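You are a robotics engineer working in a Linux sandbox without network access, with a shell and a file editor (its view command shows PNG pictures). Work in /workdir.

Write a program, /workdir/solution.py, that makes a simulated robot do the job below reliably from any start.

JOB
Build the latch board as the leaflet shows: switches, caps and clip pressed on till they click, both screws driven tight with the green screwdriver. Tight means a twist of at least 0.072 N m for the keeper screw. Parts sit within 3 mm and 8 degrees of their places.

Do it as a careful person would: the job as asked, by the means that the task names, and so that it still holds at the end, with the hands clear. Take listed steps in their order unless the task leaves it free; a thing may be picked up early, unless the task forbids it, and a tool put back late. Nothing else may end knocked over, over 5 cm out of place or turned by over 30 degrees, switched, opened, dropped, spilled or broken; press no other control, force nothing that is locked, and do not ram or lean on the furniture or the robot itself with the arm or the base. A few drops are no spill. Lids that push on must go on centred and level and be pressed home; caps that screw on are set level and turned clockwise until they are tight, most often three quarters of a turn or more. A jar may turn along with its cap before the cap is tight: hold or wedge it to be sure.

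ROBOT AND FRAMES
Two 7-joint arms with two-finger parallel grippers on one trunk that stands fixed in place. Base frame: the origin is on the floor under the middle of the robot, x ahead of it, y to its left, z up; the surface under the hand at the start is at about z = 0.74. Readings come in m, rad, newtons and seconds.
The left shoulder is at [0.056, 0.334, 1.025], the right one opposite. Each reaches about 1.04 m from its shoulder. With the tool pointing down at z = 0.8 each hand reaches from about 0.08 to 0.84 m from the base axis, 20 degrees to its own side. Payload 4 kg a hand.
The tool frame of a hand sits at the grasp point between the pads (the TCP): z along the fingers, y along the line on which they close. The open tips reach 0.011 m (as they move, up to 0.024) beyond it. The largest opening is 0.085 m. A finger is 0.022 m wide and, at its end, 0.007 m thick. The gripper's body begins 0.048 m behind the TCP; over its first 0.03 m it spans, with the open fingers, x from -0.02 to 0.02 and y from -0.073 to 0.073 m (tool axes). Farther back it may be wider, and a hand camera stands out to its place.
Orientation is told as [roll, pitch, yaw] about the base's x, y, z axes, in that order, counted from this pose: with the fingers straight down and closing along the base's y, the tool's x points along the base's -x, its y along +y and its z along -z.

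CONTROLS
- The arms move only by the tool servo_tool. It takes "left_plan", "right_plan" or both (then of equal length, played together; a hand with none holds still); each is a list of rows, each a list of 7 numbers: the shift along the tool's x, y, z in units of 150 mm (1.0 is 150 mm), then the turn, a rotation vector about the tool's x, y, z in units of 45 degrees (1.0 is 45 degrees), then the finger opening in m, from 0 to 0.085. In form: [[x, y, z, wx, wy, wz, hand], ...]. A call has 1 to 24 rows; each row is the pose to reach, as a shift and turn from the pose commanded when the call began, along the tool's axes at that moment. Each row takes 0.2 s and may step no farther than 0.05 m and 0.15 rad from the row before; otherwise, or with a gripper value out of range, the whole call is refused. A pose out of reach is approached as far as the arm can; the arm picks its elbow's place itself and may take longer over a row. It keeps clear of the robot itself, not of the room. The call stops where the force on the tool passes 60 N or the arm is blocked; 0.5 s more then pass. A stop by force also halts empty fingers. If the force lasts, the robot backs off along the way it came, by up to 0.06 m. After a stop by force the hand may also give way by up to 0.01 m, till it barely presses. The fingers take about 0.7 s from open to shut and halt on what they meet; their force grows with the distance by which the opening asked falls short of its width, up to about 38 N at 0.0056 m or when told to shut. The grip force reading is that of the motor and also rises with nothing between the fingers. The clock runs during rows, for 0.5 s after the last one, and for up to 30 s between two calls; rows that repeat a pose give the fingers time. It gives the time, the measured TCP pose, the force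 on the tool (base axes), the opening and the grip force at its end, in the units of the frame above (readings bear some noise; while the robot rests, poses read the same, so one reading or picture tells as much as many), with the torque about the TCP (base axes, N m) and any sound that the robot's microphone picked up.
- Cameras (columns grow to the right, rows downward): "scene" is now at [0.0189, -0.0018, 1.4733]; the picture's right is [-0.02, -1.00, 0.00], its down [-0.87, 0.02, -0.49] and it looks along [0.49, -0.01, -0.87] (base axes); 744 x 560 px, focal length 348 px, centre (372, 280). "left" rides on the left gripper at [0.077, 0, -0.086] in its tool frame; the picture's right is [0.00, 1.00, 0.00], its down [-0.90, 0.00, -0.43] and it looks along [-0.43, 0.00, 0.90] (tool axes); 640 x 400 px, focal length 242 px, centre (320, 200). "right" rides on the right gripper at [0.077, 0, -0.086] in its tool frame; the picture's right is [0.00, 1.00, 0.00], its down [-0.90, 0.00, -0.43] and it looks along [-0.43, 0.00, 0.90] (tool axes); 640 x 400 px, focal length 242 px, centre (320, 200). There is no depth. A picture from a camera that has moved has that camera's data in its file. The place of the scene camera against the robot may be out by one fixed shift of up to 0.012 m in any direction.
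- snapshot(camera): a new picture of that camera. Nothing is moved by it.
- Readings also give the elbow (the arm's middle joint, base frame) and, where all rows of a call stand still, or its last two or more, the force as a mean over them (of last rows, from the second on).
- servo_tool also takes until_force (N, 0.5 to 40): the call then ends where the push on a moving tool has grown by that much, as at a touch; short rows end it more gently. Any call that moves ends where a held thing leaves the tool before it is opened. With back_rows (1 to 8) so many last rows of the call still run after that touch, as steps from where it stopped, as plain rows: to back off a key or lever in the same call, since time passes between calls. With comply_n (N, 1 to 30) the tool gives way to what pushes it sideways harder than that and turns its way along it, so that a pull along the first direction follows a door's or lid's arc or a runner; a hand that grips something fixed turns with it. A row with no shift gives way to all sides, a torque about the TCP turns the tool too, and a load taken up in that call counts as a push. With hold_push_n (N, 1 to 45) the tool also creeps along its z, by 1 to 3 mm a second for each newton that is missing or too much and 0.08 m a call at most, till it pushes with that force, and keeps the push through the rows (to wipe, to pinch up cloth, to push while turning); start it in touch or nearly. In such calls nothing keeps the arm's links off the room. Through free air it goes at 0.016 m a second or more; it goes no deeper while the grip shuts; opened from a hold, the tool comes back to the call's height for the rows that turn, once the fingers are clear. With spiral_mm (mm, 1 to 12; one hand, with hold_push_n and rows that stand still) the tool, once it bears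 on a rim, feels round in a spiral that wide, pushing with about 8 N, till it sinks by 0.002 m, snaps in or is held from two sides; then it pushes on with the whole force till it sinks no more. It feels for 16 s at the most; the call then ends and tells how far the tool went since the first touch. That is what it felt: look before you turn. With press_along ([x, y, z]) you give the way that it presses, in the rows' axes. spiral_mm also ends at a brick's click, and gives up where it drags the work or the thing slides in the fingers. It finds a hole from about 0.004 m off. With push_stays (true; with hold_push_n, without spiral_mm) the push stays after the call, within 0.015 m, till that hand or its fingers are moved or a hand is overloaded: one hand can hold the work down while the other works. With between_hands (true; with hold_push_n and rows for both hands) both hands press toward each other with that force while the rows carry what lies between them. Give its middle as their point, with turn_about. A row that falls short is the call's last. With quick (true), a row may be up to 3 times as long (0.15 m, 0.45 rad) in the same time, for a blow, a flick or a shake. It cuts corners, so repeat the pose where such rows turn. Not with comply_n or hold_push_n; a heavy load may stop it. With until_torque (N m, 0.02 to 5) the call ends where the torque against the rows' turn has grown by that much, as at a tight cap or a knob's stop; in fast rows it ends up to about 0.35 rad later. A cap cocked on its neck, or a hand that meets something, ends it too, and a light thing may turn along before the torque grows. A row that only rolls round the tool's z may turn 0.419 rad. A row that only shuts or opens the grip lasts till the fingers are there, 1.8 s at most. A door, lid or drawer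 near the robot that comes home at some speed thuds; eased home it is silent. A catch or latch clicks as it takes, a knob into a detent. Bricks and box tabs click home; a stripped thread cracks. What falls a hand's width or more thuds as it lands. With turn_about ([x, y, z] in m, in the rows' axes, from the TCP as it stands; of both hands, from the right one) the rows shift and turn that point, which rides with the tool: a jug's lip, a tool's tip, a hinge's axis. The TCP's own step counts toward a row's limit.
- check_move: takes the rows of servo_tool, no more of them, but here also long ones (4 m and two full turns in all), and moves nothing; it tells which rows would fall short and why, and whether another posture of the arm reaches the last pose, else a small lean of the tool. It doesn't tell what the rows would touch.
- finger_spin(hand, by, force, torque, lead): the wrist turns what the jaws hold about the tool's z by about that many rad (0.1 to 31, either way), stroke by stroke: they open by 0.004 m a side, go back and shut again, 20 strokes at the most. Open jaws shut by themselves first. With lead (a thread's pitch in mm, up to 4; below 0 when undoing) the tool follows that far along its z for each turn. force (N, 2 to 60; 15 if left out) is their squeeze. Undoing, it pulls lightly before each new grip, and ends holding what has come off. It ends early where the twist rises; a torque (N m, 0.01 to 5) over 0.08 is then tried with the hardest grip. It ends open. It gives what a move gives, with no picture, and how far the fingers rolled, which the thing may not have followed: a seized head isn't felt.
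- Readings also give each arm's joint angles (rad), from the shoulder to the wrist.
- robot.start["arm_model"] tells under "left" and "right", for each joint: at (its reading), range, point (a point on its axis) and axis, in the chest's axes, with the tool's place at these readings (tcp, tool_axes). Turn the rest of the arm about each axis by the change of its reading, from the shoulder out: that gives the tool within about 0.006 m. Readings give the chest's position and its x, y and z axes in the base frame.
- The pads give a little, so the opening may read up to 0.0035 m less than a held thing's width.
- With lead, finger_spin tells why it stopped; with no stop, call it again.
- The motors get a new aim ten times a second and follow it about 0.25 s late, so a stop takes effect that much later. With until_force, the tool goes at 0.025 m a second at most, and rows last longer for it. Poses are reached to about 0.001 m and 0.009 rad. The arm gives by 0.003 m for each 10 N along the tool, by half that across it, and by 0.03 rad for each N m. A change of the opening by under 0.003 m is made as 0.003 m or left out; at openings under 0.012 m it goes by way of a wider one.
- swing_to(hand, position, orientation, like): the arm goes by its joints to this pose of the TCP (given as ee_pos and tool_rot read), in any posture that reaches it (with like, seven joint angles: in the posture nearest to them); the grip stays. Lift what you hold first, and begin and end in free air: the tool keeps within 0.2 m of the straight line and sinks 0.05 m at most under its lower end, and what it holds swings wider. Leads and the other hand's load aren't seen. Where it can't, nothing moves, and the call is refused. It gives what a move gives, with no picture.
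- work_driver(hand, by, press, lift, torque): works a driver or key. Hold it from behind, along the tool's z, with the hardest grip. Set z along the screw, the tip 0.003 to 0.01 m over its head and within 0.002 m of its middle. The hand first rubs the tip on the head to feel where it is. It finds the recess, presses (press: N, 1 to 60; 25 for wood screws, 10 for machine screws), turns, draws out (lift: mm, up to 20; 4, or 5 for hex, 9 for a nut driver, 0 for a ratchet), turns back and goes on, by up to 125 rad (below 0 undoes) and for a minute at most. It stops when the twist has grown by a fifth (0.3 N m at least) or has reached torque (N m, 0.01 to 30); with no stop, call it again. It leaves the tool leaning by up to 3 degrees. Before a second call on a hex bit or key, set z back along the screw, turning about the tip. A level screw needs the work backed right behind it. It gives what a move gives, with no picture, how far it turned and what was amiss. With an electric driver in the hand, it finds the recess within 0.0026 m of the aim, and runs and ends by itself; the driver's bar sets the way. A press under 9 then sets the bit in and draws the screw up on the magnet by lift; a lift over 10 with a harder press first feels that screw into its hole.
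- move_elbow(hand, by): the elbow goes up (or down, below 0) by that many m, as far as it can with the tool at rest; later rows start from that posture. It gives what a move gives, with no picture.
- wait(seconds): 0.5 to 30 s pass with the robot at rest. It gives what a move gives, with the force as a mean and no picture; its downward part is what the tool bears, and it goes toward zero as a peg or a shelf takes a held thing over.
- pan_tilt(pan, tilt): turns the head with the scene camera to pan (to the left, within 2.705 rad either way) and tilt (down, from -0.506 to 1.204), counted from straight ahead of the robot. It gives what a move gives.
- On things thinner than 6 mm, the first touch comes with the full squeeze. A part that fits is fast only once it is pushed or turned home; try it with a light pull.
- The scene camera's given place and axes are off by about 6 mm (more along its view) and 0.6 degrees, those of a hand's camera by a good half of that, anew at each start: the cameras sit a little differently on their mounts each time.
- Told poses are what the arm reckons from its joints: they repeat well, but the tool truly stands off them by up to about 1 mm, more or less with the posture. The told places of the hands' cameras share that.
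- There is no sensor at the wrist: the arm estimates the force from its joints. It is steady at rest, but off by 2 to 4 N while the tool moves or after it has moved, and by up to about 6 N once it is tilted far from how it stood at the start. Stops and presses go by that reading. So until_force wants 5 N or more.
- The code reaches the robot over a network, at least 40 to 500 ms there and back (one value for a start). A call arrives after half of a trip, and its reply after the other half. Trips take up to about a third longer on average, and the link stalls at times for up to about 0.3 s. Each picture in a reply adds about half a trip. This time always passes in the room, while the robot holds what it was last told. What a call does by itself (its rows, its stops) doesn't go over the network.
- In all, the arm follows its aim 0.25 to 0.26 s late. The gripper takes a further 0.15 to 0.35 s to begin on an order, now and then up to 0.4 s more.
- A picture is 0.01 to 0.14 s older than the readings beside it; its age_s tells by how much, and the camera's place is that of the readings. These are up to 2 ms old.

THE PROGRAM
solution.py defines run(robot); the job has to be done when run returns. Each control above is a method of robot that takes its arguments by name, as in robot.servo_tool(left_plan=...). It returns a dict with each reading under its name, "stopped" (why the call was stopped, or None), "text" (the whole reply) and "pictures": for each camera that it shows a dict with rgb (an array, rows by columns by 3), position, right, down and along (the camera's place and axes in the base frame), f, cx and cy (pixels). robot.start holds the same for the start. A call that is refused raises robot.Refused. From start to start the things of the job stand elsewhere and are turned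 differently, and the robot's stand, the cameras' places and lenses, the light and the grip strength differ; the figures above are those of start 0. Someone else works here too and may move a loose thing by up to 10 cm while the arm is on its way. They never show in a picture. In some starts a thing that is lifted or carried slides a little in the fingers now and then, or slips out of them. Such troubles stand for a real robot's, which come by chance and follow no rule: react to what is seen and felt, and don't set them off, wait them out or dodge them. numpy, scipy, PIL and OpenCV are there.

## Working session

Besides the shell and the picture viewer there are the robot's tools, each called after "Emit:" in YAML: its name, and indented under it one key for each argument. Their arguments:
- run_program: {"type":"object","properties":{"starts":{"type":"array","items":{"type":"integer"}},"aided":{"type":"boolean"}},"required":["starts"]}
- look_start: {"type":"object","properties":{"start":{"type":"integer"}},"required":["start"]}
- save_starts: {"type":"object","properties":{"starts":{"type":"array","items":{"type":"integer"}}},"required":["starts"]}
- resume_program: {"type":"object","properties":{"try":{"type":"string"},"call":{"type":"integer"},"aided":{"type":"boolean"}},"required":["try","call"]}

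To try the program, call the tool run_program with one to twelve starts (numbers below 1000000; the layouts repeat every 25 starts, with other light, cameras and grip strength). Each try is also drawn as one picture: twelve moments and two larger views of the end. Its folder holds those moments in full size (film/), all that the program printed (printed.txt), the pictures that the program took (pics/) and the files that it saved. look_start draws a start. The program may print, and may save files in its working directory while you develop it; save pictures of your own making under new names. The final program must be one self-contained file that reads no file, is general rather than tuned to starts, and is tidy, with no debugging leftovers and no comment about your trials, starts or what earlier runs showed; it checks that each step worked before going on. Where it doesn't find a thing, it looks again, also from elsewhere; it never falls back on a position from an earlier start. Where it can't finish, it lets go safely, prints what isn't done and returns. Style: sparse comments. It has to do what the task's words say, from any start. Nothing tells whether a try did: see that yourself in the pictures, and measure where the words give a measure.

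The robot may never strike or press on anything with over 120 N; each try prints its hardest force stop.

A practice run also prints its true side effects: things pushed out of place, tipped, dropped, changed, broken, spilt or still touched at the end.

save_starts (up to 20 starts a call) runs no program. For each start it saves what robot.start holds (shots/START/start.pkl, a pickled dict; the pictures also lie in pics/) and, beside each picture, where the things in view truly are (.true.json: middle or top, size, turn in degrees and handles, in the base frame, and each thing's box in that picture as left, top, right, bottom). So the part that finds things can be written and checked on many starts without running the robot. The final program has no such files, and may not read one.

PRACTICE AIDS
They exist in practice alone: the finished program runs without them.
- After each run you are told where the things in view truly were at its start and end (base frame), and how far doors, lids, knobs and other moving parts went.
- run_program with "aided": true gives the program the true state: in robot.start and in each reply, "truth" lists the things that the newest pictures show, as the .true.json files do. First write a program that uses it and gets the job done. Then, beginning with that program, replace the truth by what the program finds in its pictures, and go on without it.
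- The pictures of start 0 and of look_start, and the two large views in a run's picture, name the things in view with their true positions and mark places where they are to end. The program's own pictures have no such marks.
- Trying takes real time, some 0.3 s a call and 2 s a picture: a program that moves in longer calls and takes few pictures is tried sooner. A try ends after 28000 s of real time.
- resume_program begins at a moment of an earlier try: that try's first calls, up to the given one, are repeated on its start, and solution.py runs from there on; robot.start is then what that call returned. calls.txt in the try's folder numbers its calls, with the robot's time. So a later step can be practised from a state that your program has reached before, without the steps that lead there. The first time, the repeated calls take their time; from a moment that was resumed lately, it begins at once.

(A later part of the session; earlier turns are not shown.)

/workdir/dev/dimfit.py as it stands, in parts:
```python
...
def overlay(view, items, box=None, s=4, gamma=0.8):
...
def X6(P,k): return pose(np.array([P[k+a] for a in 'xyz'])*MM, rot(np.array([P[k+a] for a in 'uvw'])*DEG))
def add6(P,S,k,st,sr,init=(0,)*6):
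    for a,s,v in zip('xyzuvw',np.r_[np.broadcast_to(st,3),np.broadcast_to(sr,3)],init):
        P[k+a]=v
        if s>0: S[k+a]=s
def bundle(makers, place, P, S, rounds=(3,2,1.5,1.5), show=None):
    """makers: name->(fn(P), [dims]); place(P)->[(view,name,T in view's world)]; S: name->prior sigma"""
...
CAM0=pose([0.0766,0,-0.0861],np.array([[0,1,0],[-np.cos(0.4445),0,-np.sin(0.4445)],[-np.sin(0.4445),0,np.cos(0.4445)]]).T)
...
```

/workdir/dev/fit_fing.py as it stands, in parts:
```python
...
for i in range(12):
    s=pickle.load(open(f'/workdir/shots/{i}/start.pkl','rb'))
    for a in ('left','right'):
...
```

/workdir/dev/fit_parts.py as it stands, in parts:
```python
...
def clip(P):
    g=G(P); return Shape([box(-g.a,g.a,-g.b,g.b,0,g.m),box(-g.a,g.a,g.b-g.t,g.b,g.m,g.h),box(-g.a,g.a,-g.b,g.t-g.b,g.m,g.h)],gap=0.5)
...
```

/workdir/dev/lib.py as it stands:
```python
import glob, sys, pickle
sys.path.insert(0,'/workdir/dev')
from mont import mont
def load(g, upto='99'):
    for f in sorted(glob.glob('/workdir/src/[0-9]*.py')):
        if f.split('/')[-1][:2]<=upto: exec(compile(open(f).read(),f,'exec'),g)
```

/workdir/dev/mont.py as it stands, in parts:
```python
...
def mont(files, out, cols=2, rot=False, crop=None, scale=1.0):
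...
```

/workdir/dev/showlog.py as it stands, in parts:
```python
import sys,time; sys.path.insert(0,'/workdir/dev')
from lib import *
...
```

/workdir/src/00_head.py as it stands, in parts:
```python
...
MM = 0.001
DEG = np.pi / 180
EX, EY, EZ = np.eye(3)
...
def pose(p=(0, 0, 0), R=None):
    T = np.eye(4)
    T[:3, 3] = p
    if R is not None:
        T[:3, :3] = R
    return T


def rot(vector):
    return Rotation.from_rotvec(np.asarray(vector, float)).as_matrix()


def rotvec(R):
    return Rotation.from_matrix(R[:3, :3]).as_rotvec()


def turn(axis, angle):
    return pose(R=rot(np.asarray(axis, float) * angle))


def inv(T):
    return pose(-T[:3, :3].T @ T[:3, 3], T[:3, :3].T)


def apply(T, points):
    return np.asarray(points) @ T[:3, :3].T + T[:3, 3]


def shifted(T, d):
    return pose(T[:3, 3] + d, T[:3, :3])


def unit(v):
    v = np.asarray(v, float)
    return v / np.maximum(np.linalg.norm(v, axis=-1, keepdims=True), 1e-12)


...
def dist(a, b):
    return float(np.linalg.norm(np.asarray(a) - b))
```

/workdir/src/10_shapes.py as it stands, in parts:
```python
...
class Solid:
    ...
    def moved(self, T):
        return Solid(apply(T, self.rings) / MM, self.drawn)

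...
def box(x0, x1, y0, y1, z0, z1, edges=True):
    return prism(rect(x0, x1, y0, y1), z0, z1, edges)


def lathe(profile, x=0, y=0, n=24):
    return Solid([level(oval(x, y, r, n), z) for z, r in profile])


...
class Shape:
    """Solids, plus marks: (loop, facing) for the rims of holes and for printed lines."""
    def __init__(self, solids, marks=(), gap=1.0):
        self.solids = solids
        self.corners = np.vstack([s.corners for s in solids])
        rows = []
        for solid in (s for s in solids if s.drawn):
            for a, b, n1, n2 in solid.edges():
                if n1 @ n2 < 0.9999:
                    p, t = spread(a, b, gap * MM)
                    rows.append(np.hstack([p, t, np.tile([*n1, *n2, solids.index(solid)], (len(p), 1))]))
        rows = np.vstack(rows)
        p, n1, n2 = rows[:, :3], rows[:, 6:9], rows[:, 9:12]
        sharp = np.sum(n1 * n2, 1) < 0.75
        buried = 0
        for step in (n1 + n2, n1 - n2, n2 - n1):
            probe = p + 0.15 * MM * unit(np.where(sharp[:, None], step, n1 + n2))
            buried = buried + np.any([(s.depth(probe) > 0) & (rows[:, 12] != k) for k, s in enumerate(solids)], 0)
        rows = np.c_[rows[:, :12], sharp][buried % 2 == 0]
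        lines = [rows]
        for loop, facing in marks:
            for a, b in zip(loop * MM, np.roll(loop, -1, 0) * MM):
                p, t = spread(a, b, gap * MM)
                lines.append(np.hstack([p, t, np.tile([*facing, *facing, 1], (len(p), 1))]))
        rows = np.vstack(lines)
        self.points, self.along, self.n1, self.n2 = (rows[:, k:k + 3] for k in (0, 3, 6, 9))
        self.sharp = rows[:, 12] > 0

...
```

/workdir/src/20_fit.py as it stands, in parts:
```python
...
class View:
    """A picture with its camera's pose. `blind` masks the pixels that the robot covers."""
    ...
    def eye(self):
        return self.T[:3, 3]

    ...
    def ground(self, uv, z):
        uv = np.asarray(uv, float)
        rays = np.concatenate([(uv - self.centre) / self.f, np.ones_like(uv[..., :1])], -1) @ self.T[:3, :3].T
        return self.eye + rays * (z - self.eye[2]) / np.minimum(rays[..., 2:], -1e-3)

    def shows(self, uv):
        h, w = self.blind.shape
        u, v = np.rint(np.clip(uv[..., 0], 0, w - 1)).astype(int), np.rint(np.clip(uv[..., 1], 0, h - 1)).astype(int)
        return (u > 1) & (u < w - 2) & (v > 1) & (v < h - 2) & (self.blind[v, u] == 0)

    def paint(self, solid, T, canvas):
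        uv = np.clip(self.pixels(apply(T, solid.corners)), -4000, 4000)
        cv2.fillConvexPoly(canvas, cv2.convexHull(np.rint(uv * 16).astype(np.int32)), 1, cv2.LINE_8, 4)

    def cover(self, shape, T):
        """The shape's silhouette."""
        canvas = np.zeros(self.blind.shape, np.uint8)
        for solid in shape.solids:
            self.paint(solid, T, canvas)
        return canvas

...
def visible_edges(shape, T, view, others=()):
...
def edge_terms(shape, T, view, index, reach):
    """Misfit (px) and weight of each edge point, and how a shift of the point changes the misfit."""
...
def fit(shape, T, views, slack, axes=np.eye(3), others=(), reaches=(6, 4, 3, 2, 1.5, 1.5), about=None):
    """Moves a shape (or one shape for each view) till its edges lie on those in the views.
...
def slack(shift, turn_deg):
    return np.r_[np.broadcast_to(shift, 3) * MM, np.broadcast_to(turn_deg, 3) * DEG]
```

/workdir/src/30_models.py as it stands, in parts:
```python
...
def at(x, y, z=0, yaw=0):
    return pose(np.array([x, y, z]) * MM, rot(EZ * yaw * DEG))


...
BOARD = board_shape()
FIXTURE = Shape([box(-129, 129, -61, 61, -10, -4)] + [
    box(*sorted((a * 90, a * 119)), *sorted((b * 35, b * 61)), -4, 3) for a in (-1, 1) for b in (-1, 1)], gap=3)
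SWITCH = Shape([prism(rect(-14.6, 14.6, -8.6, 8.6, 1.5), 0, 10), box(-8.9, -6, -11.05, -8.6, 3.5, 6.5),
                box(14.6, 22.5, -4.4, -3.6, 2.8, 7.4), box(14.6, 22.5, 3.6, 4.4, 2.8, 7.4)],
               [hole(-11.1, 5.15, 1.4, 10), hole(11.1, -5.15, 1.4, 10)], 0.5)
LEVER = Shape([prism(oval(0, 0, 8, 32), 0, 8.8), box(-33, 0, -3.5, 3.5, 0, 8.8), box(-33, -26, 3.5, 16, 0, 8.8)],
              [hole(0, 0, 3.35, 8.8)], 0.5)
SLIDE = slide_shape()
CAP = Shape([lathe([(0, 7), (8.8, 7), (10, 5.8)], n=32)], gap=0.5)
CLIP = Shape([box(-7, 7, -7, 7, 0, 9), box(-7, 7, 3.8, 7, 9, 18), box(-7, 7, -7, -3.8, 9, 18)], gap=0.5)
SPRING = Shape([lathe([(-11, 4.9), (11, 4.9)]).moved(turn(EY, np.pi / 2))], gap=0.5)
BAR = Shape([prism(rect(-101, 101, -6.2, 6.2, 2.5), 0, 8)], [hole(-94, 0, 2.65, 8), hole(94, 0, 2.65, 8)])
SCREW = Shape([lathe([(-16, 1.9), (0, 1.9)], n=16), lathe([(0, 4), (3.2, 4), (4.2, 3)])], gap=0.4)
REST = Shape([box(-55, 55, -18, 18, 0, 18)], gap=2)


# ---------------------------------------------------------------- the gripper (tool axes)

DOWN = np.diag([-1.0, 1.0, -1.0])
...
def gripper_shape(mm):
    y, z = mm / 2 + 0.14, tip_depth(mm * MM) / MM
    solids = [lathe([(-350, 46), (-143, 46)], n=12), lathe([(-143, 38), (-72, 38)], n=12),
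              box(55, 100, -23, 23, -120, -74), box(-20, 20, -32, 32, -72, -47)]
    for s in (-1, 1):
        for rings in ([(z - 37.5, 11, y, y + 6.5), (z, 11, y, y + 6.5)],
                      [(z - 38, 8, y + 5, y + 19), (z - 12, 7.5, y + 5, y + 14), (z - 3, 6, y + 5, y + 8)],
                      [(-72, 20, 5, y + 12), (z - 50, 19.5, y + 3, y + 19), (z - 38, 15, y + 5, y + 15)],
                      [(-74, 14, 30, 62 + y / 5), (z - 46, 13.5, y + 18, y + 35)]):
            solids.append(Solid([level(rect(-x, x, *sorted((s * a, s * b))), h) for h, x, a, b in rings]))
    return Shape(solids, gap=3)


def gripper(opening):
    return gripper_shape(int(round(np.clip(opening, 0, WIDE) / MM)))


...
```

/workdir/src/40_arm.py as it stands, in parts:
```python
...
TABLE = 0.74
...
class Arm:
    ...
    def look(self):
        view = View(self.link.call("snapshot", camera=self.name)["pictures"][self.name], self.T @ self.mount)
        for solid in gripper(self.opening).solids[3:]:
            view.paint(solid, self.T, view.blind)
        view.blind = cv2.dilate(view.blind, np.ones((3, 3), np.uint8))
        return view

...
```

View /tmp/a.png

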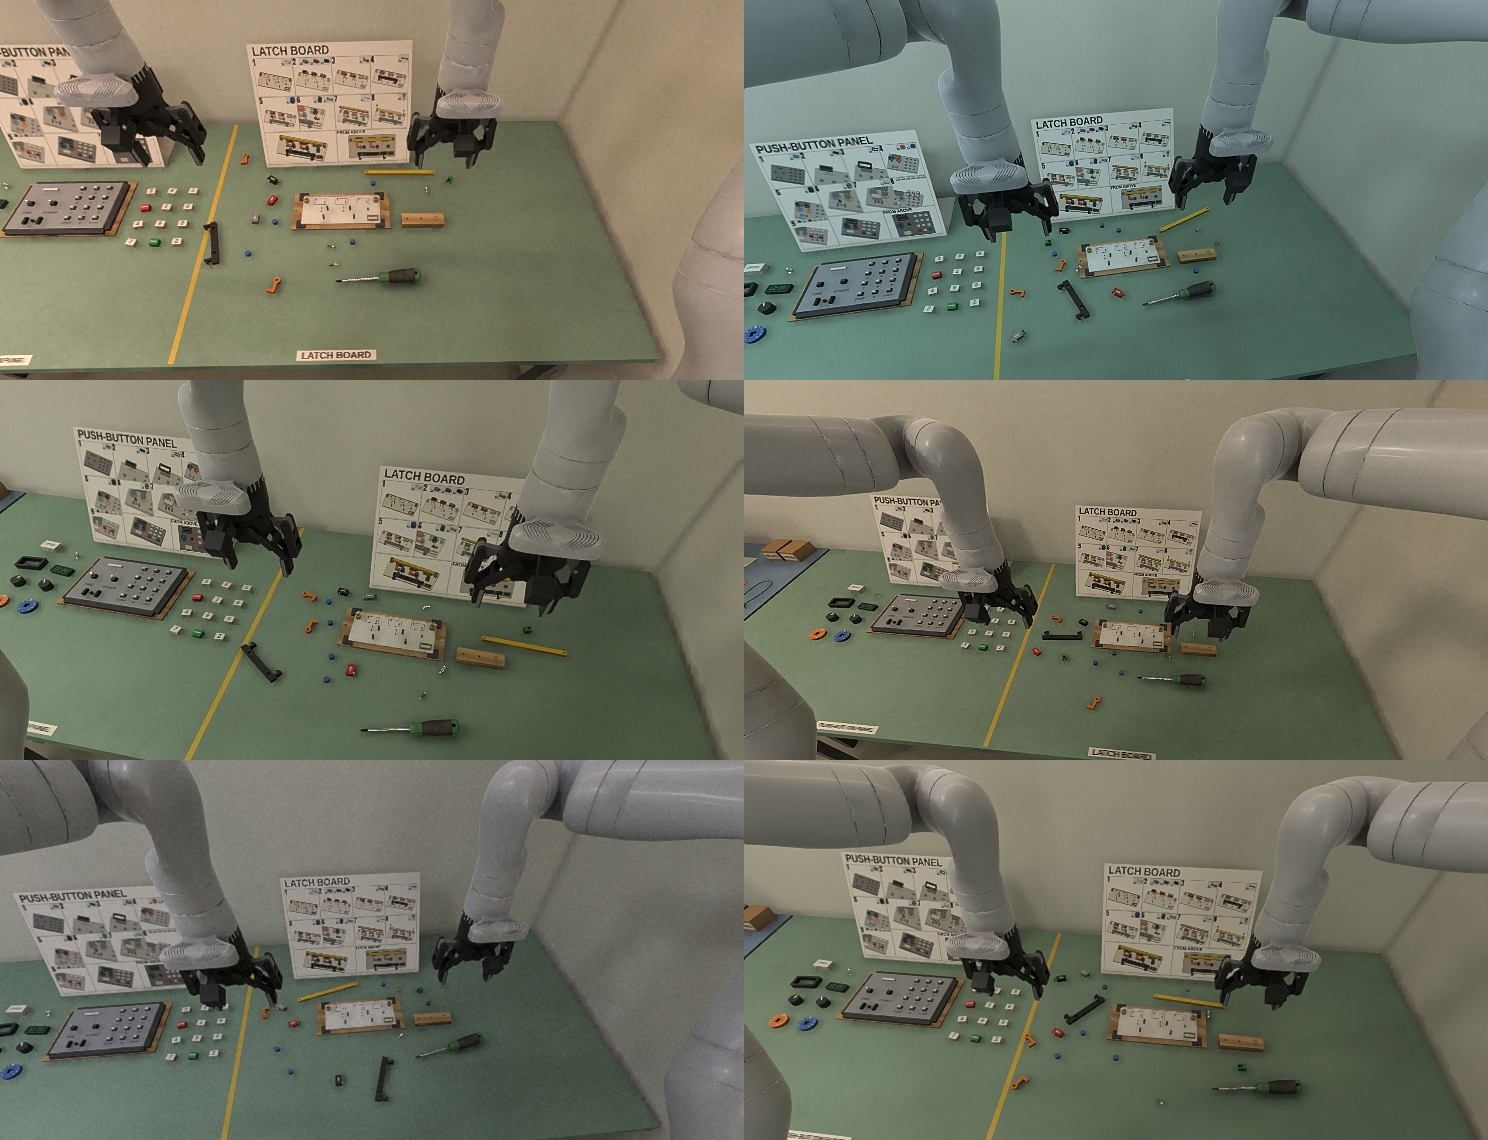

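```bash
cd /workdir; python - <<'E'
p='/workdir/src/30_models.py'
s=open(p).read()
s=s.replace("box(55, 100, -23, 23, -120, -74), box(-20, 20, -32, 32, -72, -47)]","box(0, 78, -48, 48, -180, -143), box(55, 100, -23, 23, -120, -74), box(-20, 20, -32, 32, -72, -47)]")
open(p,'w').write(s)
p='/workdir/src/40_arm.py'
s=open(p).read()
s=s.replace("gripper(self.opening).solids[3:]","gripper(self.opening).solids[4:]")
open(p,'w').write(s)
E
cd dev; cat > fit_driver.py <<'E'
from dimfit import *
load(globals(),'40')
o=pickle.load(open('/workdir/runs/003_start0/e2.pkl','rb')); P=pickle.load(open('/tmp/all.pkl','rb'))
def view(k):
    t=View(o[k]['pic']).T; v=View(o[k]['pic'],t@inv(CAM0)@X6(P,o[k]['arm'])@CAM0); v.blind[238:]=1; return v
vs=[view(k) for k in range(48,52)]
st=[-101,-98,-92,-84,-72,-58,-44,-30,-18,-10,-2,4,7]
r0=[5,10.5,15,17,17.3,16.8,16,14.8,13,12.5,13,12,8]
D={f'r{i}':r for i,r in enumerate(r0)}; D.update(sr=3,tip=103,e=1.0,x0=-101,x1=7)
def make(Q):
    s=list(st); s[0]=Q['x0']; s[-1]=Q['x1']
    pr=[(z,Q[f'r{i}']) for i,z in enumerate(s)]
    S=[lathe(pr[:9]),lathe(pr[8:10]),lathe(pr[9:]),lathe([(Q['x1'],Q['sr']),(Q['tip']-7,Q['sr']),(Q['tip'],0.8)],n=12)]
    sh=Shape([x.moved(turn(EY,np.pi/2)) for x in S])
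    return sh
T0=at(430,-30,755,93)
T0,f=fit(make(D),T0,vs,slack([5,5,2],[2,.1,4]),reaches=(10,8,6,4,3,2)); print(T0[:3,3]*1000,f)
Q=dict(D); S={k:1.5 for k in D if k not in('e','x1')}; add6(Q,S,'T',2,[2,.01,2])
for k in range(4): add6(Q,S,f'_{k}',[.3,.3,.15],0)
place=lambda Q:[(v,'s',pose(T0[:3,3])@X6(Q,'T')@X6(Q,f'_{k}')@pose(R=T0[:3,:3])) for k,v in enumerate(vs)]
Q=bundle({'s':(make,list(D))},place,Q,S,rounds=(4,3,2,2,1.5))
T=place(Q)[0][2]; print(T)
mont([overlay(v,[(make(Q),T)],s=3) for v,_,T in place(Q)],'/tmp/a.png',2)
E
python fit_driver.py
```

```text
[429.44  -30.171 750.838] 0.37981745818366364
reach 4 rms 0.576 mad 0.564; reach 3 rms 0.466 mad 0.471; reach 2 rms 0.331 mad 0.381; reach 2 rms 0.326 mad 0.378; reach 1.5 rms 0.261 mad 0.343; 
r0=4.88(1.3) r1=9.61(0.5) r2=14.25(0.2) r3=16.01(0.2) r4=16.07 r5=16.02 r6=15.96 r7=14.58 r8=12.27 r9=12.14 r10=13.09(0.2) r11=11.49(0.2) r12=5.74(0.6) sr=2.39 tip=103.67(0.9) x0=-100.79(0.9) Tx=0.03(0.2) Ty=0.26(0.2) Tz=0.64(0.5) Tu=-0.81 Tv=-0.00 Tw=0.04
[[-0.041 -0.999  0.     0.43 ]
 [ 0.997 -0.041  0.069 -0.03 ]
 [-0.069  0.003  0.998  0.752]
 [ 0.     0.     0.     1.   ]]
```

View /tmp/a.png

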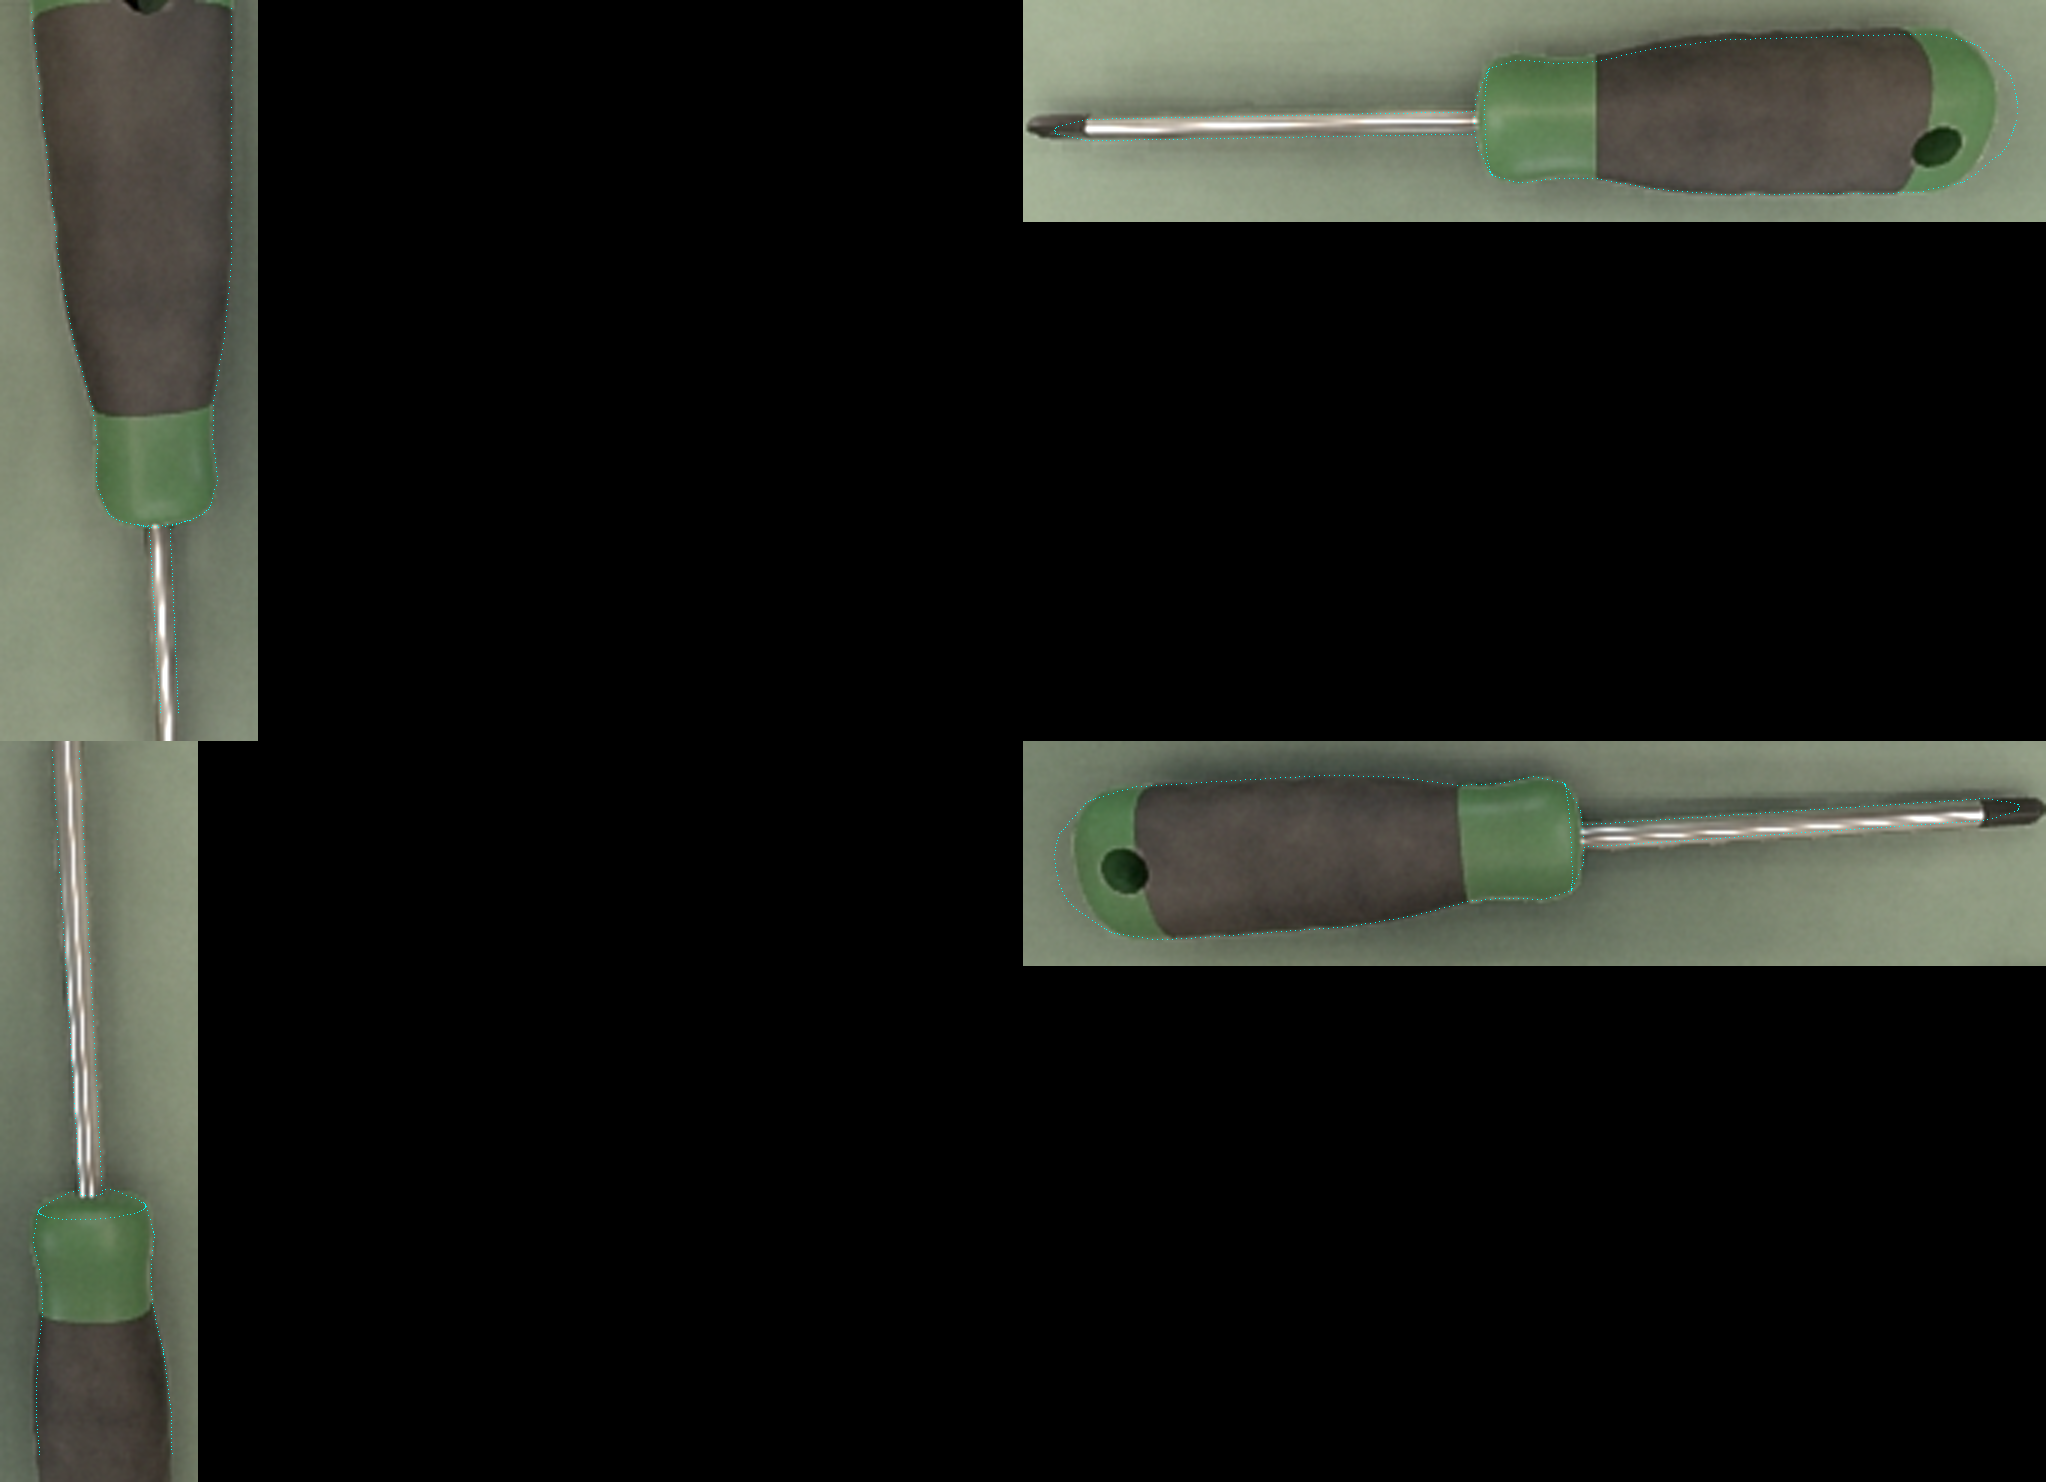

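```bash
cd /workdir/dev; python - <<'E'
s=open('fit_driver.py').read()
s=s.replace("st=[-101,-98,-92,-84,-72,-58,-44,-30,-18,-10,-2,4,7]","st=[-95,-92,-87,-80,-70,-56,-42,-28,-16,-8,0,6,9]")
s=s.replace("r0=[5,10.5,15,17,17.3,16.8,16,14.8,13,12.5,13,12,8]","r0=[4,9.5,13.5,15.7,16,16,16,14.6,12.3,12.2,13,11.5,6]")
s=s.replace("sr=3,tip=103,e=1.0,x0=-101,x1=7","sr=2.6,tip=107,e=1.0,x0=-95,x1=9")
s=s.replace("slack([5,5,2],[2,.1,4])","slack([5,5,.3],[.1,.1,4])").replace("add6(Q,S,'T',2,[2,.01,2])","add6(Q,S,'T',[2,2,1],[.7,.01,2])")
s=s.replace("at(430,-30,755,93)","at(430,-31,755,92.4)").replace("s=3)","s=1.5)").replace("for v,_,T in place(Q)],'/tmp/a.png',2)","for v,_,T in place(Q)[1::2]],'/tmp/a.png',1)").replace('s=1.5','s=2')
open('fit_driver.py','w').write(s)
E
python fit_driver.py; cat > /tmp/m.py <<'E'
import sys,json,glob; sys.path.insert(0,'/workdir/dev')
from dimfit import *
load(globals(),'40')
CARD=Shape([box(-210,210,0,2,0,297)],gap=4)
for i in range(12):
    s=pickle.load(open(f'/workdir/shots/{i}/start.pkl','rb')); v=View(s['pictures']['scene'])
    best=None
    for x in np.arange(.80,.92,.015):
        for y in np.arange(-.2,.15,.015):
            T=pose([x,y,.74])@turn(EZ,-np.pi/2)@turn(EX,-15*DEG)
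            idx=visible_edges(CARD,T,v); _,off,cl,_,ln=edge_terms(CARD,T,v,idx,3)
            if best is None or cl.mean()>best[0]: best=cl.mean(),T
    T,f=fit(CARD,best[1],[v],slack([10,10,1],[.1,4,2]),reaches=(5,4,3,2,2,1.5),about=best[1][:3,3])
    bb=None
    for x in np.arange(.6,.73,.008):
        for y in np.arange(-.2,.15,.008):
            B=pose([x,y,.75])@turn(EZ,-np.pi/2)
            idx=np.arange(0,len(FIXTURE.points),3); _,off,cl,_,ln=edge_terms(FIXTURE,B,v,idx,2)
            if bb is None or cl.mean()>bb[0]: bb=cl.mean(),B
    B,g=fit(FIXTURE,bb[1],[v],slack([5,5,.1],[.01,.01,3]),reaches=(3,2,2,1.5))
    print(i,T[:3,3].round(3),(Rotation.from_matrix(T[:3,:3]).as_euler('xyz')/DEG).round(1),round(f,2),B[:3,3].round(3),round(rotvec(B)[2]/DEG,1),round(g,2),apply(inv(B),T[:3,3]).round(3))
E
python /tmp/m.py
```

```text
[429.9   -31.949 753.707] 0.38572786340932624
reach 4 rms 0.591 mad 0.566; reach 3 rms 0.481 mad 0.485; reach 2 rms 0.346 mad 0.404; reach 2 rms 0.333 mad 0.385; reach 1.5 rms 0.26 mad 0.343; 
r0=4.00(1.5) r1=10.11(0.5) r2=15.28(0.3) r3=16.14(0.2) r4=16.19 r5=16.10 r6=15.98 r7=14.65 r8=12.18 r9=12.38 r10=12.62(0.2) r11=11.65(0.2) r12=5.42(0.6) sr=2.32 tip=107.95(0.6) x0=-95.00(1.5) Tx=-0.15(0.2) Ty=-0.02(0.2) Tz=-0.81(0.4) Tu=-2.51 Tv=-0.00 Tw=-0.21
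[[-0.035 -0.999  0.     0.43 ]
 [ 0.998 -0.035  0.045 -0.032]
 [-0.045  0.002  0.999  0.753]
 [ 0.     0.     0.     1.   ]]
0 [0.858 0.084 0.74 ] [-13.5  -0.  -88.6] 0.51 [0.649 0.066 0.75 ] -90.3 0.45 [-0.019  0.209 -0.01 ]
1 [ 0.892 -0.136  0.74 ] [-16.9   0.  -89.6] 0.65 [ 0.662 -0.141  0.75 ] -89.9 0.47 [-0.004  0.23  -0.01 ]
2 [0.858 0.072 0.74 ] [-19.5  -0.1 -91.6] 0.62 [0.648 0.074 0.75 ] -90.9 0.46 [-0.001  0.209 -0.01 ]
3 [ 0.825 -0.037  0.74 ] [-22.5   0.  -89.9] 0.57 [0.649 0.081 0.75 ] -90.5 0.46 [ 0.116  0.177 -0.01 ]
4 [0.896 0.054 0.74 ] [-12.    0.1 -93.8] 0.56 [0.662 0.008 0.75 ] -90.4 0.39 [-0.047  0.234 -0.01 ]
5 [ 0.856 -0.065  0.74 ] [-17.3  -0.  -91.9] 0.43 [0.64  0.024 0.75 ] -90.1 0.44 [ 0.088  0.216 -0.01 ]
6 [ 0.87  -0.006  0.74 ] [-17.5  -0.  -91.3] 0.47 [ 0.663 -0.026  0.75 ] -90.3 0.39 [-0.021  0.208 -0.01 ]
7 [0.899 0.027 0.74 ] [ -8.7  -0.  -89.9] 0.38 [0.703 0.015 0.75 ] -90.3 0.46 [-0.013  0.196 -0.01 ]
8 [ 0.843 -0.044  0.74 ] [-18.8  -0.  -91.1] 0.55 [ 0.641 -0.037  0.75 ] -90.2 0.35 [ 0.007  0.202 -0.01 ]
9 [ 0.906 -0.118  0.74 ] [-14.   -0.1 -85.6] 0.51 [ 0.669 -0.022  0.75 ] -89.4 0.48 [ 0.098  0.237 -0.01 ]
10 [ 0.863 -0.065  0.74 ] [-21.1   0.  -89.1] 0.7 [ 0.648 -0.034  0.75 ] -90.1 0.47 [ 0.031  0.215 -0.01 ]
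11 [ 0.858 -0.176  0.74 ] [-15.8   0.  -88.6] 0.49 [ 0.647 -0.129  0.75 ] -89.7 0.43 [ 0.048  0.211 -0.01 ]
```

View /tmp/a.png

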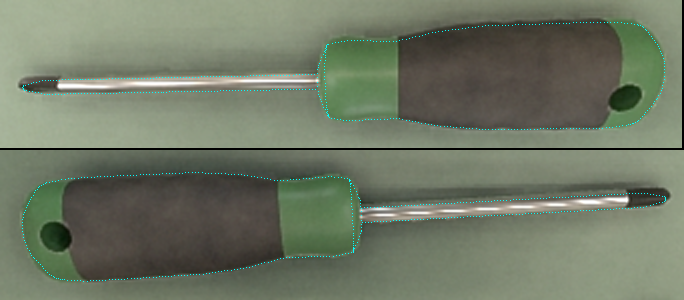

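```bash
cd /workdir; python - <<'E'
p='/workdir/src/30_models.py'
s=open(p).read()
s=s.replace('''REST = Shape([box(-55, 55, -18, 18, 0, 18)], gap=2)
''','''REST = Shape([box(-55, 55, -18, 18, 0, 18)], gap=2)
DRIVER = Shape([lathe(profile).moved(turn(EY, np.pi / 2)) for profile in (
    [(-95.5, 4), (-92, 10.1), (-87, 14.6), (-80, 16.2), (-42, 16), (-28, 14.6), (-16, 12.2)],
    [(-16, 12.2), (0, 12.8), (6, 11.6), (9, 5.5)], [(9, 2.8), (103, 2.8), (108, 0.9)])])
''')
open(p,'w').write(s)
E
cat > src/50_kinds.py <<'E'


# ---------------------------------------------------------------- kinds of parts

# Colours as (log red / green, log blue / green), less those of the mat.
TINTS = {"mat": (0, 0), "plain": (0.16, 0.12), "red": (0.98, 0.02), "orange": (0.66, -0.45), "wood": (0.39, -0.27),
         "yellow": (0.34, -0.84), "blue": (-0.17, 0.55), "green": (-0.45, -0.36)}
UPRIGHT, UPSIDE_DOWN, ON_EDGE, ON_END = np.eye(4), turn(EX, np.pi), turn(EX, -np.pi / 2), turn(EY, np.pi / 2)


class Kind:
    """rests: the ways it can lie, each with the turn after which it looks the same again; the first
    `usual` of them are the likely ones. grips: (point, closing axis, width) in mm."""

    def __init__(self, name, shape, tints, rests, grips=(), usual=1):
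        self.name, self.shape, self.usual = name, shape, usual
        self.tints = [list(TINTS).index(t) for t in tints.split()]
        self.grips = [(np.array(point) * MM, unit(axis), width * MM) for point, axis, width in grips]
        self.rests = []
        for T, period in rests:
            corners = apply(T, shape.corners)
            low, high = corners.min(0), corners.max(0)
            self.rests.append((pose(-np.r_[(low + high)[:2] / 2, low[2]]) @ T, period * DEG))
        self.middle = (shape.corners.min(0) + shape.corners.max(0)) / 2
        self.radius = float(np.linalg.norm(shape.corners - self.middle, axis=1).max())

    def lying(self, rest, x, y, yaw):
        return pose([x, y, TABLE], rot(EZ * yaw)) @ self.rests[rest][0]


def round_grips(z, width):
    return [((0, 0, z), (np.cos(a), np.sin(a), 0), width) for a in np.arange(0, 180, 15) * DEG]


def switch_kind(name, tint):
    return Kind(name, SWITCH, tint, [(UPRIGHT, 360), (UPSIDE_DOWN, 360), (ON_EDGE, 360)],
                [((6.5, 0, 5), EY, 17), ((0, 0, 5), EZ, 10)])


RED_SWITCH, PLAIN_SWITCH = switch_kind("red switch", "red"), switch_kind("black or grey switch", "plain")
CAM_LEVER = Kind("cam lever", LEVER, "orange wood", [(UPRIGHT, 360), (UPSIDE_DOWN, 360)],
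                 [((-12.5, 3, 4.4), EX, 41), ((0, 0, 4.4), EY, 16), ((-4, 0, 4.4), EZ, 8.8)])
LATCH_SLIDE = Kind("latch slide", SLIDE, "plain", [(UPRIGHT, 360), (UPSIDE_DOWN, 360), (ON_EDGE, 360)],
                   [((x, 0, 4.5), EY, 16) for x in (0, -25, 25)] + [((0, 0, 4.5), EZ, 9)])
PUSH_CAP = Kind("cap", CAP, "blue", [(UPRIGHT, 0), (ON_END, 360), (UPSIDE_DOWN, 0)], round_grips(5, 14))
WIRE_CLIP = Kind("clip", CLIP, "green", [(ON_END, 360), (ON_EDGE, 360), (UPRIGHT, 180), (UPSIDE_DOWN, 180)],
                 [((0, 0, 9), EX, 14), ((0, 0, 9), EY, 14)], usual=3)
RETURN_SPRING = Kind("spring", SPRING, "plain", [(UPRIGHT, 180)], [((0, 0, 0), EY, 9.7)])
KEEPER_BAR = Kind("keeper bar", BAR, "yellow", [(UPRIGHT, 180), (ON_EDGE, 180)],
                  [((x, 0, 4), EY, 12.4) for x in (0, -30, 30, -60, 60)] + [((0, 0, 4), EZ, 8)])
KEEPER_SCREW = Kind("screw", SCREW, "plain", [(turn(EY, 81 * DEG), 360), (UPSIDE_DOWN, 0)], [((0, 0, 2), EY, 8)])
SCREW_REST = Kind("screw rest", REST, "wood orange", [(UPRIGHT, 180)])
SCREWDRIVER = Kind("screwdriver", DRIVER, "green plain", [(turn(EY, 2 * DEG), 360)], [((-6, 0, 0), EY, 25)])
E
cat > src/55_seeing.py <<'E'


# ---------------------------------------------------------------- telling the parts in a picture

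def log_colours(view):
    logs = np.log(cv2.GaussianBlur(view.rgb, (0, 0), 0.7) + 3)
    return logs[..., ::2] - logs[..., 1:2], logs.mean(2)


def mat_colour(view, guess=(-0.13, -0.19), radii=(0.2, 0.12, 0.06)):
    colour = log_colours(view)[0][::4, ::4][view.blind[::4, ::4] == 0]
    for radius in radii:
        near = np.linalg.norm(colour - guess, axis=1) < radius
        guess = np.median(colour[near], 0) if near.sum() > 200 else guess
    return guess


def classify(view, mat):
    """Gives the view `tint` (an index into TINTS for each pixel) and `shade` (log brightness over the mat's)."""
    colour, bright = log_colours(view)
    colour = colour - mat_colour(view, mat, (0.06, 0.05)).astype(np.float32)
    bare = ((np.linalg.norm(colour, axis=2) < 0.07) & (view.blind == 0)).astype(np.float32)
    small = [cv2.GaussianBlur(cv2.resize(k, None, fx=0.125, fy=0.125, interpolation=cv2.INTER_AREA), (0, 0), 2.5)
             for k in (bright * bare, bare)]
    usual = float(np.sum(bright * bare) / max(bare.sum(), 1))
    view.shade = bright - cv2.resize((small[0] + 0.01 * usual) / (small[1] + 0.01), bright.shape[::-1])
    view.tint = np.argmin([np.sum((colour - np.float32(t)) ** 2, 2) for t in TINTS.values()], 0).astype(np.uint8)
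    rough = cv2.morphologyEx(bright, cv2.MORPH_GRADIENT, np.ones((3, 3), np.uint8))
    coloured = cv2.dilate((view.tint > 1).astype(np.uint8), np.ones((5, 5), np.uint8)) > 0
    view.tint[(view.tint == 0) & ((view.shade < -0.7) | (view.shade > 0.3) | (rough > 0.4))] = 1
    view.tint[(view.tint == 1) & coloured] = 0
    return view


def region(view, kind, known=None):
    """The pixels that have this kind's colours, with small gaps closed."""
    mask = np.isin(view.tint, kind.tints).astype(np.uint8)
    mask[view.blind > 0] = 0
    if known is not None:
        mask[known > 0] = 0
    size = 7 if kind is SCREWDRIVER else 3
    mask = cv2.morphologyEx(mask, cv2.MORPH_CLOSE, cv2.getStructuringElement(cv2.MORPH_ELLIPSE, (size, size)))
    return ndimage.binary_fill_holes(mask)


def overlap(view, shape, T, blob, corner):
    """How well a silhouette matches a blob (a crop with its top left corner), and the silhouette's middle."""
    canvas = np.zeros(blob.shape, np.uint8)
    uv = np.rint((np.clip(view.pixels(apply(T, shape.corners)), -4000, 4000) - corner) * 16).astype(np.int32)
    for solid in np.split(uv, shape.ends):
        cv2.fillConvexPoly(canvas, cv2.convexHull(solid), 1, cv2.LINE_8, 4)
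    m = cv2.moments(canvas)
    both = np.count_nonzero(canvas & blob)
    return both / (m["m00"] + np.count_nonzero(blob) - both), np.array([m["m10"], m["m01"]]) / max(m["m00"], 1) + corner


class Sighting:
    def __init__(self, kind, rest, T, score, shade=0.0, scale=1.0):
        self.kind, self.rest, self.T, self.score, self.shade, self.scale = kind, rest, T, score, shade, scale

    @property
    def place(self):
        return apply(self.T, self.kind.middle)


def match(view, kind, blob, corner, rests):
    """The pose in which a part of this kind explains a blob best."""
    middle = np.argwhere(blob).mean(0)[::-1] + corner
    spot = view.ground(middle, TABLE + 0.005)
    scale = dist(spot, view.eye) / view.f

    def centred(rest, yaw):
        T = kind.lying(rest, *spot[:2], yaw)
        T = shifted(T, spot - view.ground(overlap(view, kind.shape, T, blob, corner)[1], spot[2]))
        return overlap(view, kind.shape, T, blob, corner)[0], rest, yaw, T
    axis = np.linalg.svd(view.ground(np.argwhere(blob)[:, ::-1] + corner, spot[2]) - spot, full_matrices=False)[2][0]
    tried = []
    for rest in rests:
        period = max(kind.rests[rest][1], 1e-3)
        yaws = np.arange(0, period, np.pi if kind.radius > 0.05 else 12 * DEG) + np.arctan2(axis[1], axis[0])
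        row = [centred(rest, yaw) for yaw in yaws]
        tried += [r for k, r in enumerate(row) if len(row) < 3 or r[0] >= max(row[k - 1][0], row[(k + 1) % len(row)][0])]
    tried.sort(key=lambda r: -r[0])
    best = None
    for share, rest, yaw, T in (r for r in tried[:5] if r[0] > max(0.4, tried[0][0] - 0.15)):
        if kind in (KEEPER_SCREW, RETURN_SPRING):
            score, _, _, T = max((centred(rest, yaw + a * DEG) for a in range(-8, 9, 2)), key=lambda r: r[0])
        else:
            T, found = fit(kind.shape, T, [view], slack([3, 3, 0.01], [0.01, 0.01, 5]), reaches=(4, 3, 2, 1.5))
            score = 0.6 * overlap(view, kind.shape, T, blob, corner)[0] + 0.6 * found
        score -= 0.05 * (rest >= kind.usual)
        if best is None or score > best.score:
            best = Sighting(kind, rest, T, score, scale=scale)
    if best:
        (u, v), (h, w) = corner, blob.shape
        inside = np.argwhere(blob)
        best.shade = float(np.median(view.shade[inside[:, 0] + v, inside[:, 1] + u]))
    return best


def sightings(view, kind, known=None, near=None, within=1.0, any_rest=False):
    """The blobs in a view that look like a part of this kind, the best first."""
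    labels, _ = ndimage.label(region(view, kind, known), np.ones((3, 3)))
    rests = range(len(kind.rests) if any_rest else kind.usual)
    found = []
    for label, (rows, columns) in enumerate(ndimage.find_objects(labels), 1):
        pixels = np.argwhere(labels[rows, columns] == label)[:, ::-1] + [columns.start, rows.start]
        spot = view.ground(pixels.mean(0), TABLE + 0.005)
        if len(pixels) < 12 or near is not None and dist(spot[:2], near[:2]) > within or dist(spot, view.eye) > 0.5:
            continue
        uv = view.pixels(apply(kind.lying(0, *spot[:2], 0), kind.shape.corners))
        span = np.linalg.norm(view.ground(pixels, spot[2]) - spot, axis=1).max()
        cut = not all(view.shows(pixels + d).all() for d in ((0, 2), (0, -2), (2, 0), (-2, 0)))
        if cut or not 0.55 * kind.radius < span < 1.35 * kind.radius + 0.004:
            continue
        margin = int(0.5 * np.ptp(uv, axis=0).max()) + 3
        seen = match(view, kind, np.pad(labels[rows, columns] == label, margin).astype(np.uint8),
                     np.array([columns.start, rows.start]) - margin, rests)
        found += [seen] if seen else []
    return sorted(found, key=lambda s: -s.score)
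E
python - <<'E'
p='/workdir/src/10_shapes.py'
s=open(p).read()
s=s.replace("""        self.corners = np.vstack([s.corners for s in solids])
""","""        self.corners = np.vstack([s.corners for s in solids])
        self.ends = np.cumsum([len(s.corners) for s in solids[:-1]], dtype=int)
""")
open(p,'w').write(s)
E
cd dev; cat > t_see.py <<'E'
import sys,time; sys.path.insert(0,'/workdir/dev')
from dimfit import *
load(globals(),'55')
o=pickle.load(open('/workdir/runs/003_start0/e2.pkl','rb')); P=pickle.load(open('/tmp/all.pkl','rb'))
PAL=np.array([(0,60,0),(255,255,255),(255,0,0),(255,128,0),(160,110,60),(255,255,0),(60,60,255),(0,255,0)],'u1')
def view(k):
    t=View(o[k]['pic']).T@inv(CAM0); v=View(o[k]['pic'],t@X6(P,o[k]['arm'])@CAM0)
    for s in gripper(o[k]['w']).solids[4:]: v.paint(s,t,v.blind)
    v.blind=cv2.dilate(v.blind,None)
    return classify(v,mat_colour(v) if k not in range(30,38) else (-.11,-.2))
KINDS=[RED_SWITCH,PLAIN_SWITCH,CAM_LEVER,LATCH_SLIDE,PUSH_CAP,WIRE_CLIP,RETURN_SPRING,KEEPER_BAR,KEEPER_SCREW,SCREW_REST,SCREWDRIVER]
if __name__=='__main__':
    ims=[]
    for k in map(int,sys.argv[1:]):
        t=time.time(); v=view(k); t1=time.time()-t
        known=cv2.dilate(v.cover(FIXTURE,at(644,69,750,-90))|v.cover(BOARD,at(644,69,750,-90)),np.ones((5,5)))
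        out=[s for K in KINDS for s in sightings(v,K,known)]
        print(k,o[k]['tag'],round(t1,2),round(time.time()-t,2))
        for s in out: print('   ',s.kind.name,s.rest,(s.place*1000).round(1),round(np.arctan2(*(s.T@inv(s.kind.rests[s.rest][0]))[[1,0],0])/DEG,1),round(s.score,2),round(s.shade,2),round(s.scale*1000,2))
        im=PAL[v.tint]; im[v.blind>0]=40; ims.append(im[:330])
    mont(ims,'/tmp/a.png',2)
E
python t_see.py 26 27 49 52 18 56
```

```text
26 screw 0.1 0.2
    cap 0 [541.1  37.8 745. ] -80.6 0.94 -0.22 0.64
    screw 0 [527.9  91.4 743.4] -104.9 0.65 -0.01 0.53
    screw 0 [472.2  84.8 743.4] -86.7 0.63 -0.02 0.58
27 screw 0.08 0.18
    cap 0 [541.1  37.5 745. ] -113.2 0.95 -0.22 0.56
    screw 0 [472.9  84.8 743.4] -82.4 0.78 -0.17 0.63
    screw 0 [528.1  92.  743.4] -100.6 0.7 -0.03 0.52
49 driver 0.08 0.23
    clip 1 [430.8 -34.  747. ] -171.6 0.48 -0.24 0.68
    clip 0 [ 428.6 -125.6  747. ] 131.3 0.39 -0.38 0.78
    screw 0 [473.9  86.1 743.4] -84.5 0.77 -0.18 0.81
52 spring 0.08 0.17
    cap 0 [746.6 -16.4 745. ] 53.3 1.0 -0.62 0.89
    spring 0 [ 717.5 -168.2  744.9] 1.2 0.71 -0.05 0.56
    screw 0 [ 716.3 -168.3  743.4] 3.2 0.63 -0.05 0.56
18 grey 0.08 0.21
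    black or grey switch 0 [617.6 298.  745. ] -178.2 0.91 0.11 0.52
    black or grey switch 0 [766.8 270.2 745. ] 52.2 0.81 -0.8 0.83
    cap 0 [508.3 299.1 745. ] -157.7 0.98 -0.25 0.69
    cap 0 [609.  243.5 745. ] -94.4 0.93 -0.22 0.63
    spring 0 [621.9 296.6 744.9] -26.3 0.41 0.11 0.52
56 clip 0.08 0.2
    clip 0 [ 754.  -235.4  747. ] 152.4 0.87 -0.4 0.56
    spring 0 [ 717.3 -168.5  744.9] -172.4 0.55 -0.12 0.56
    screw 0 [ 718.4 -168.   743.4] -172.4 0.7 -0.12 0.56
```

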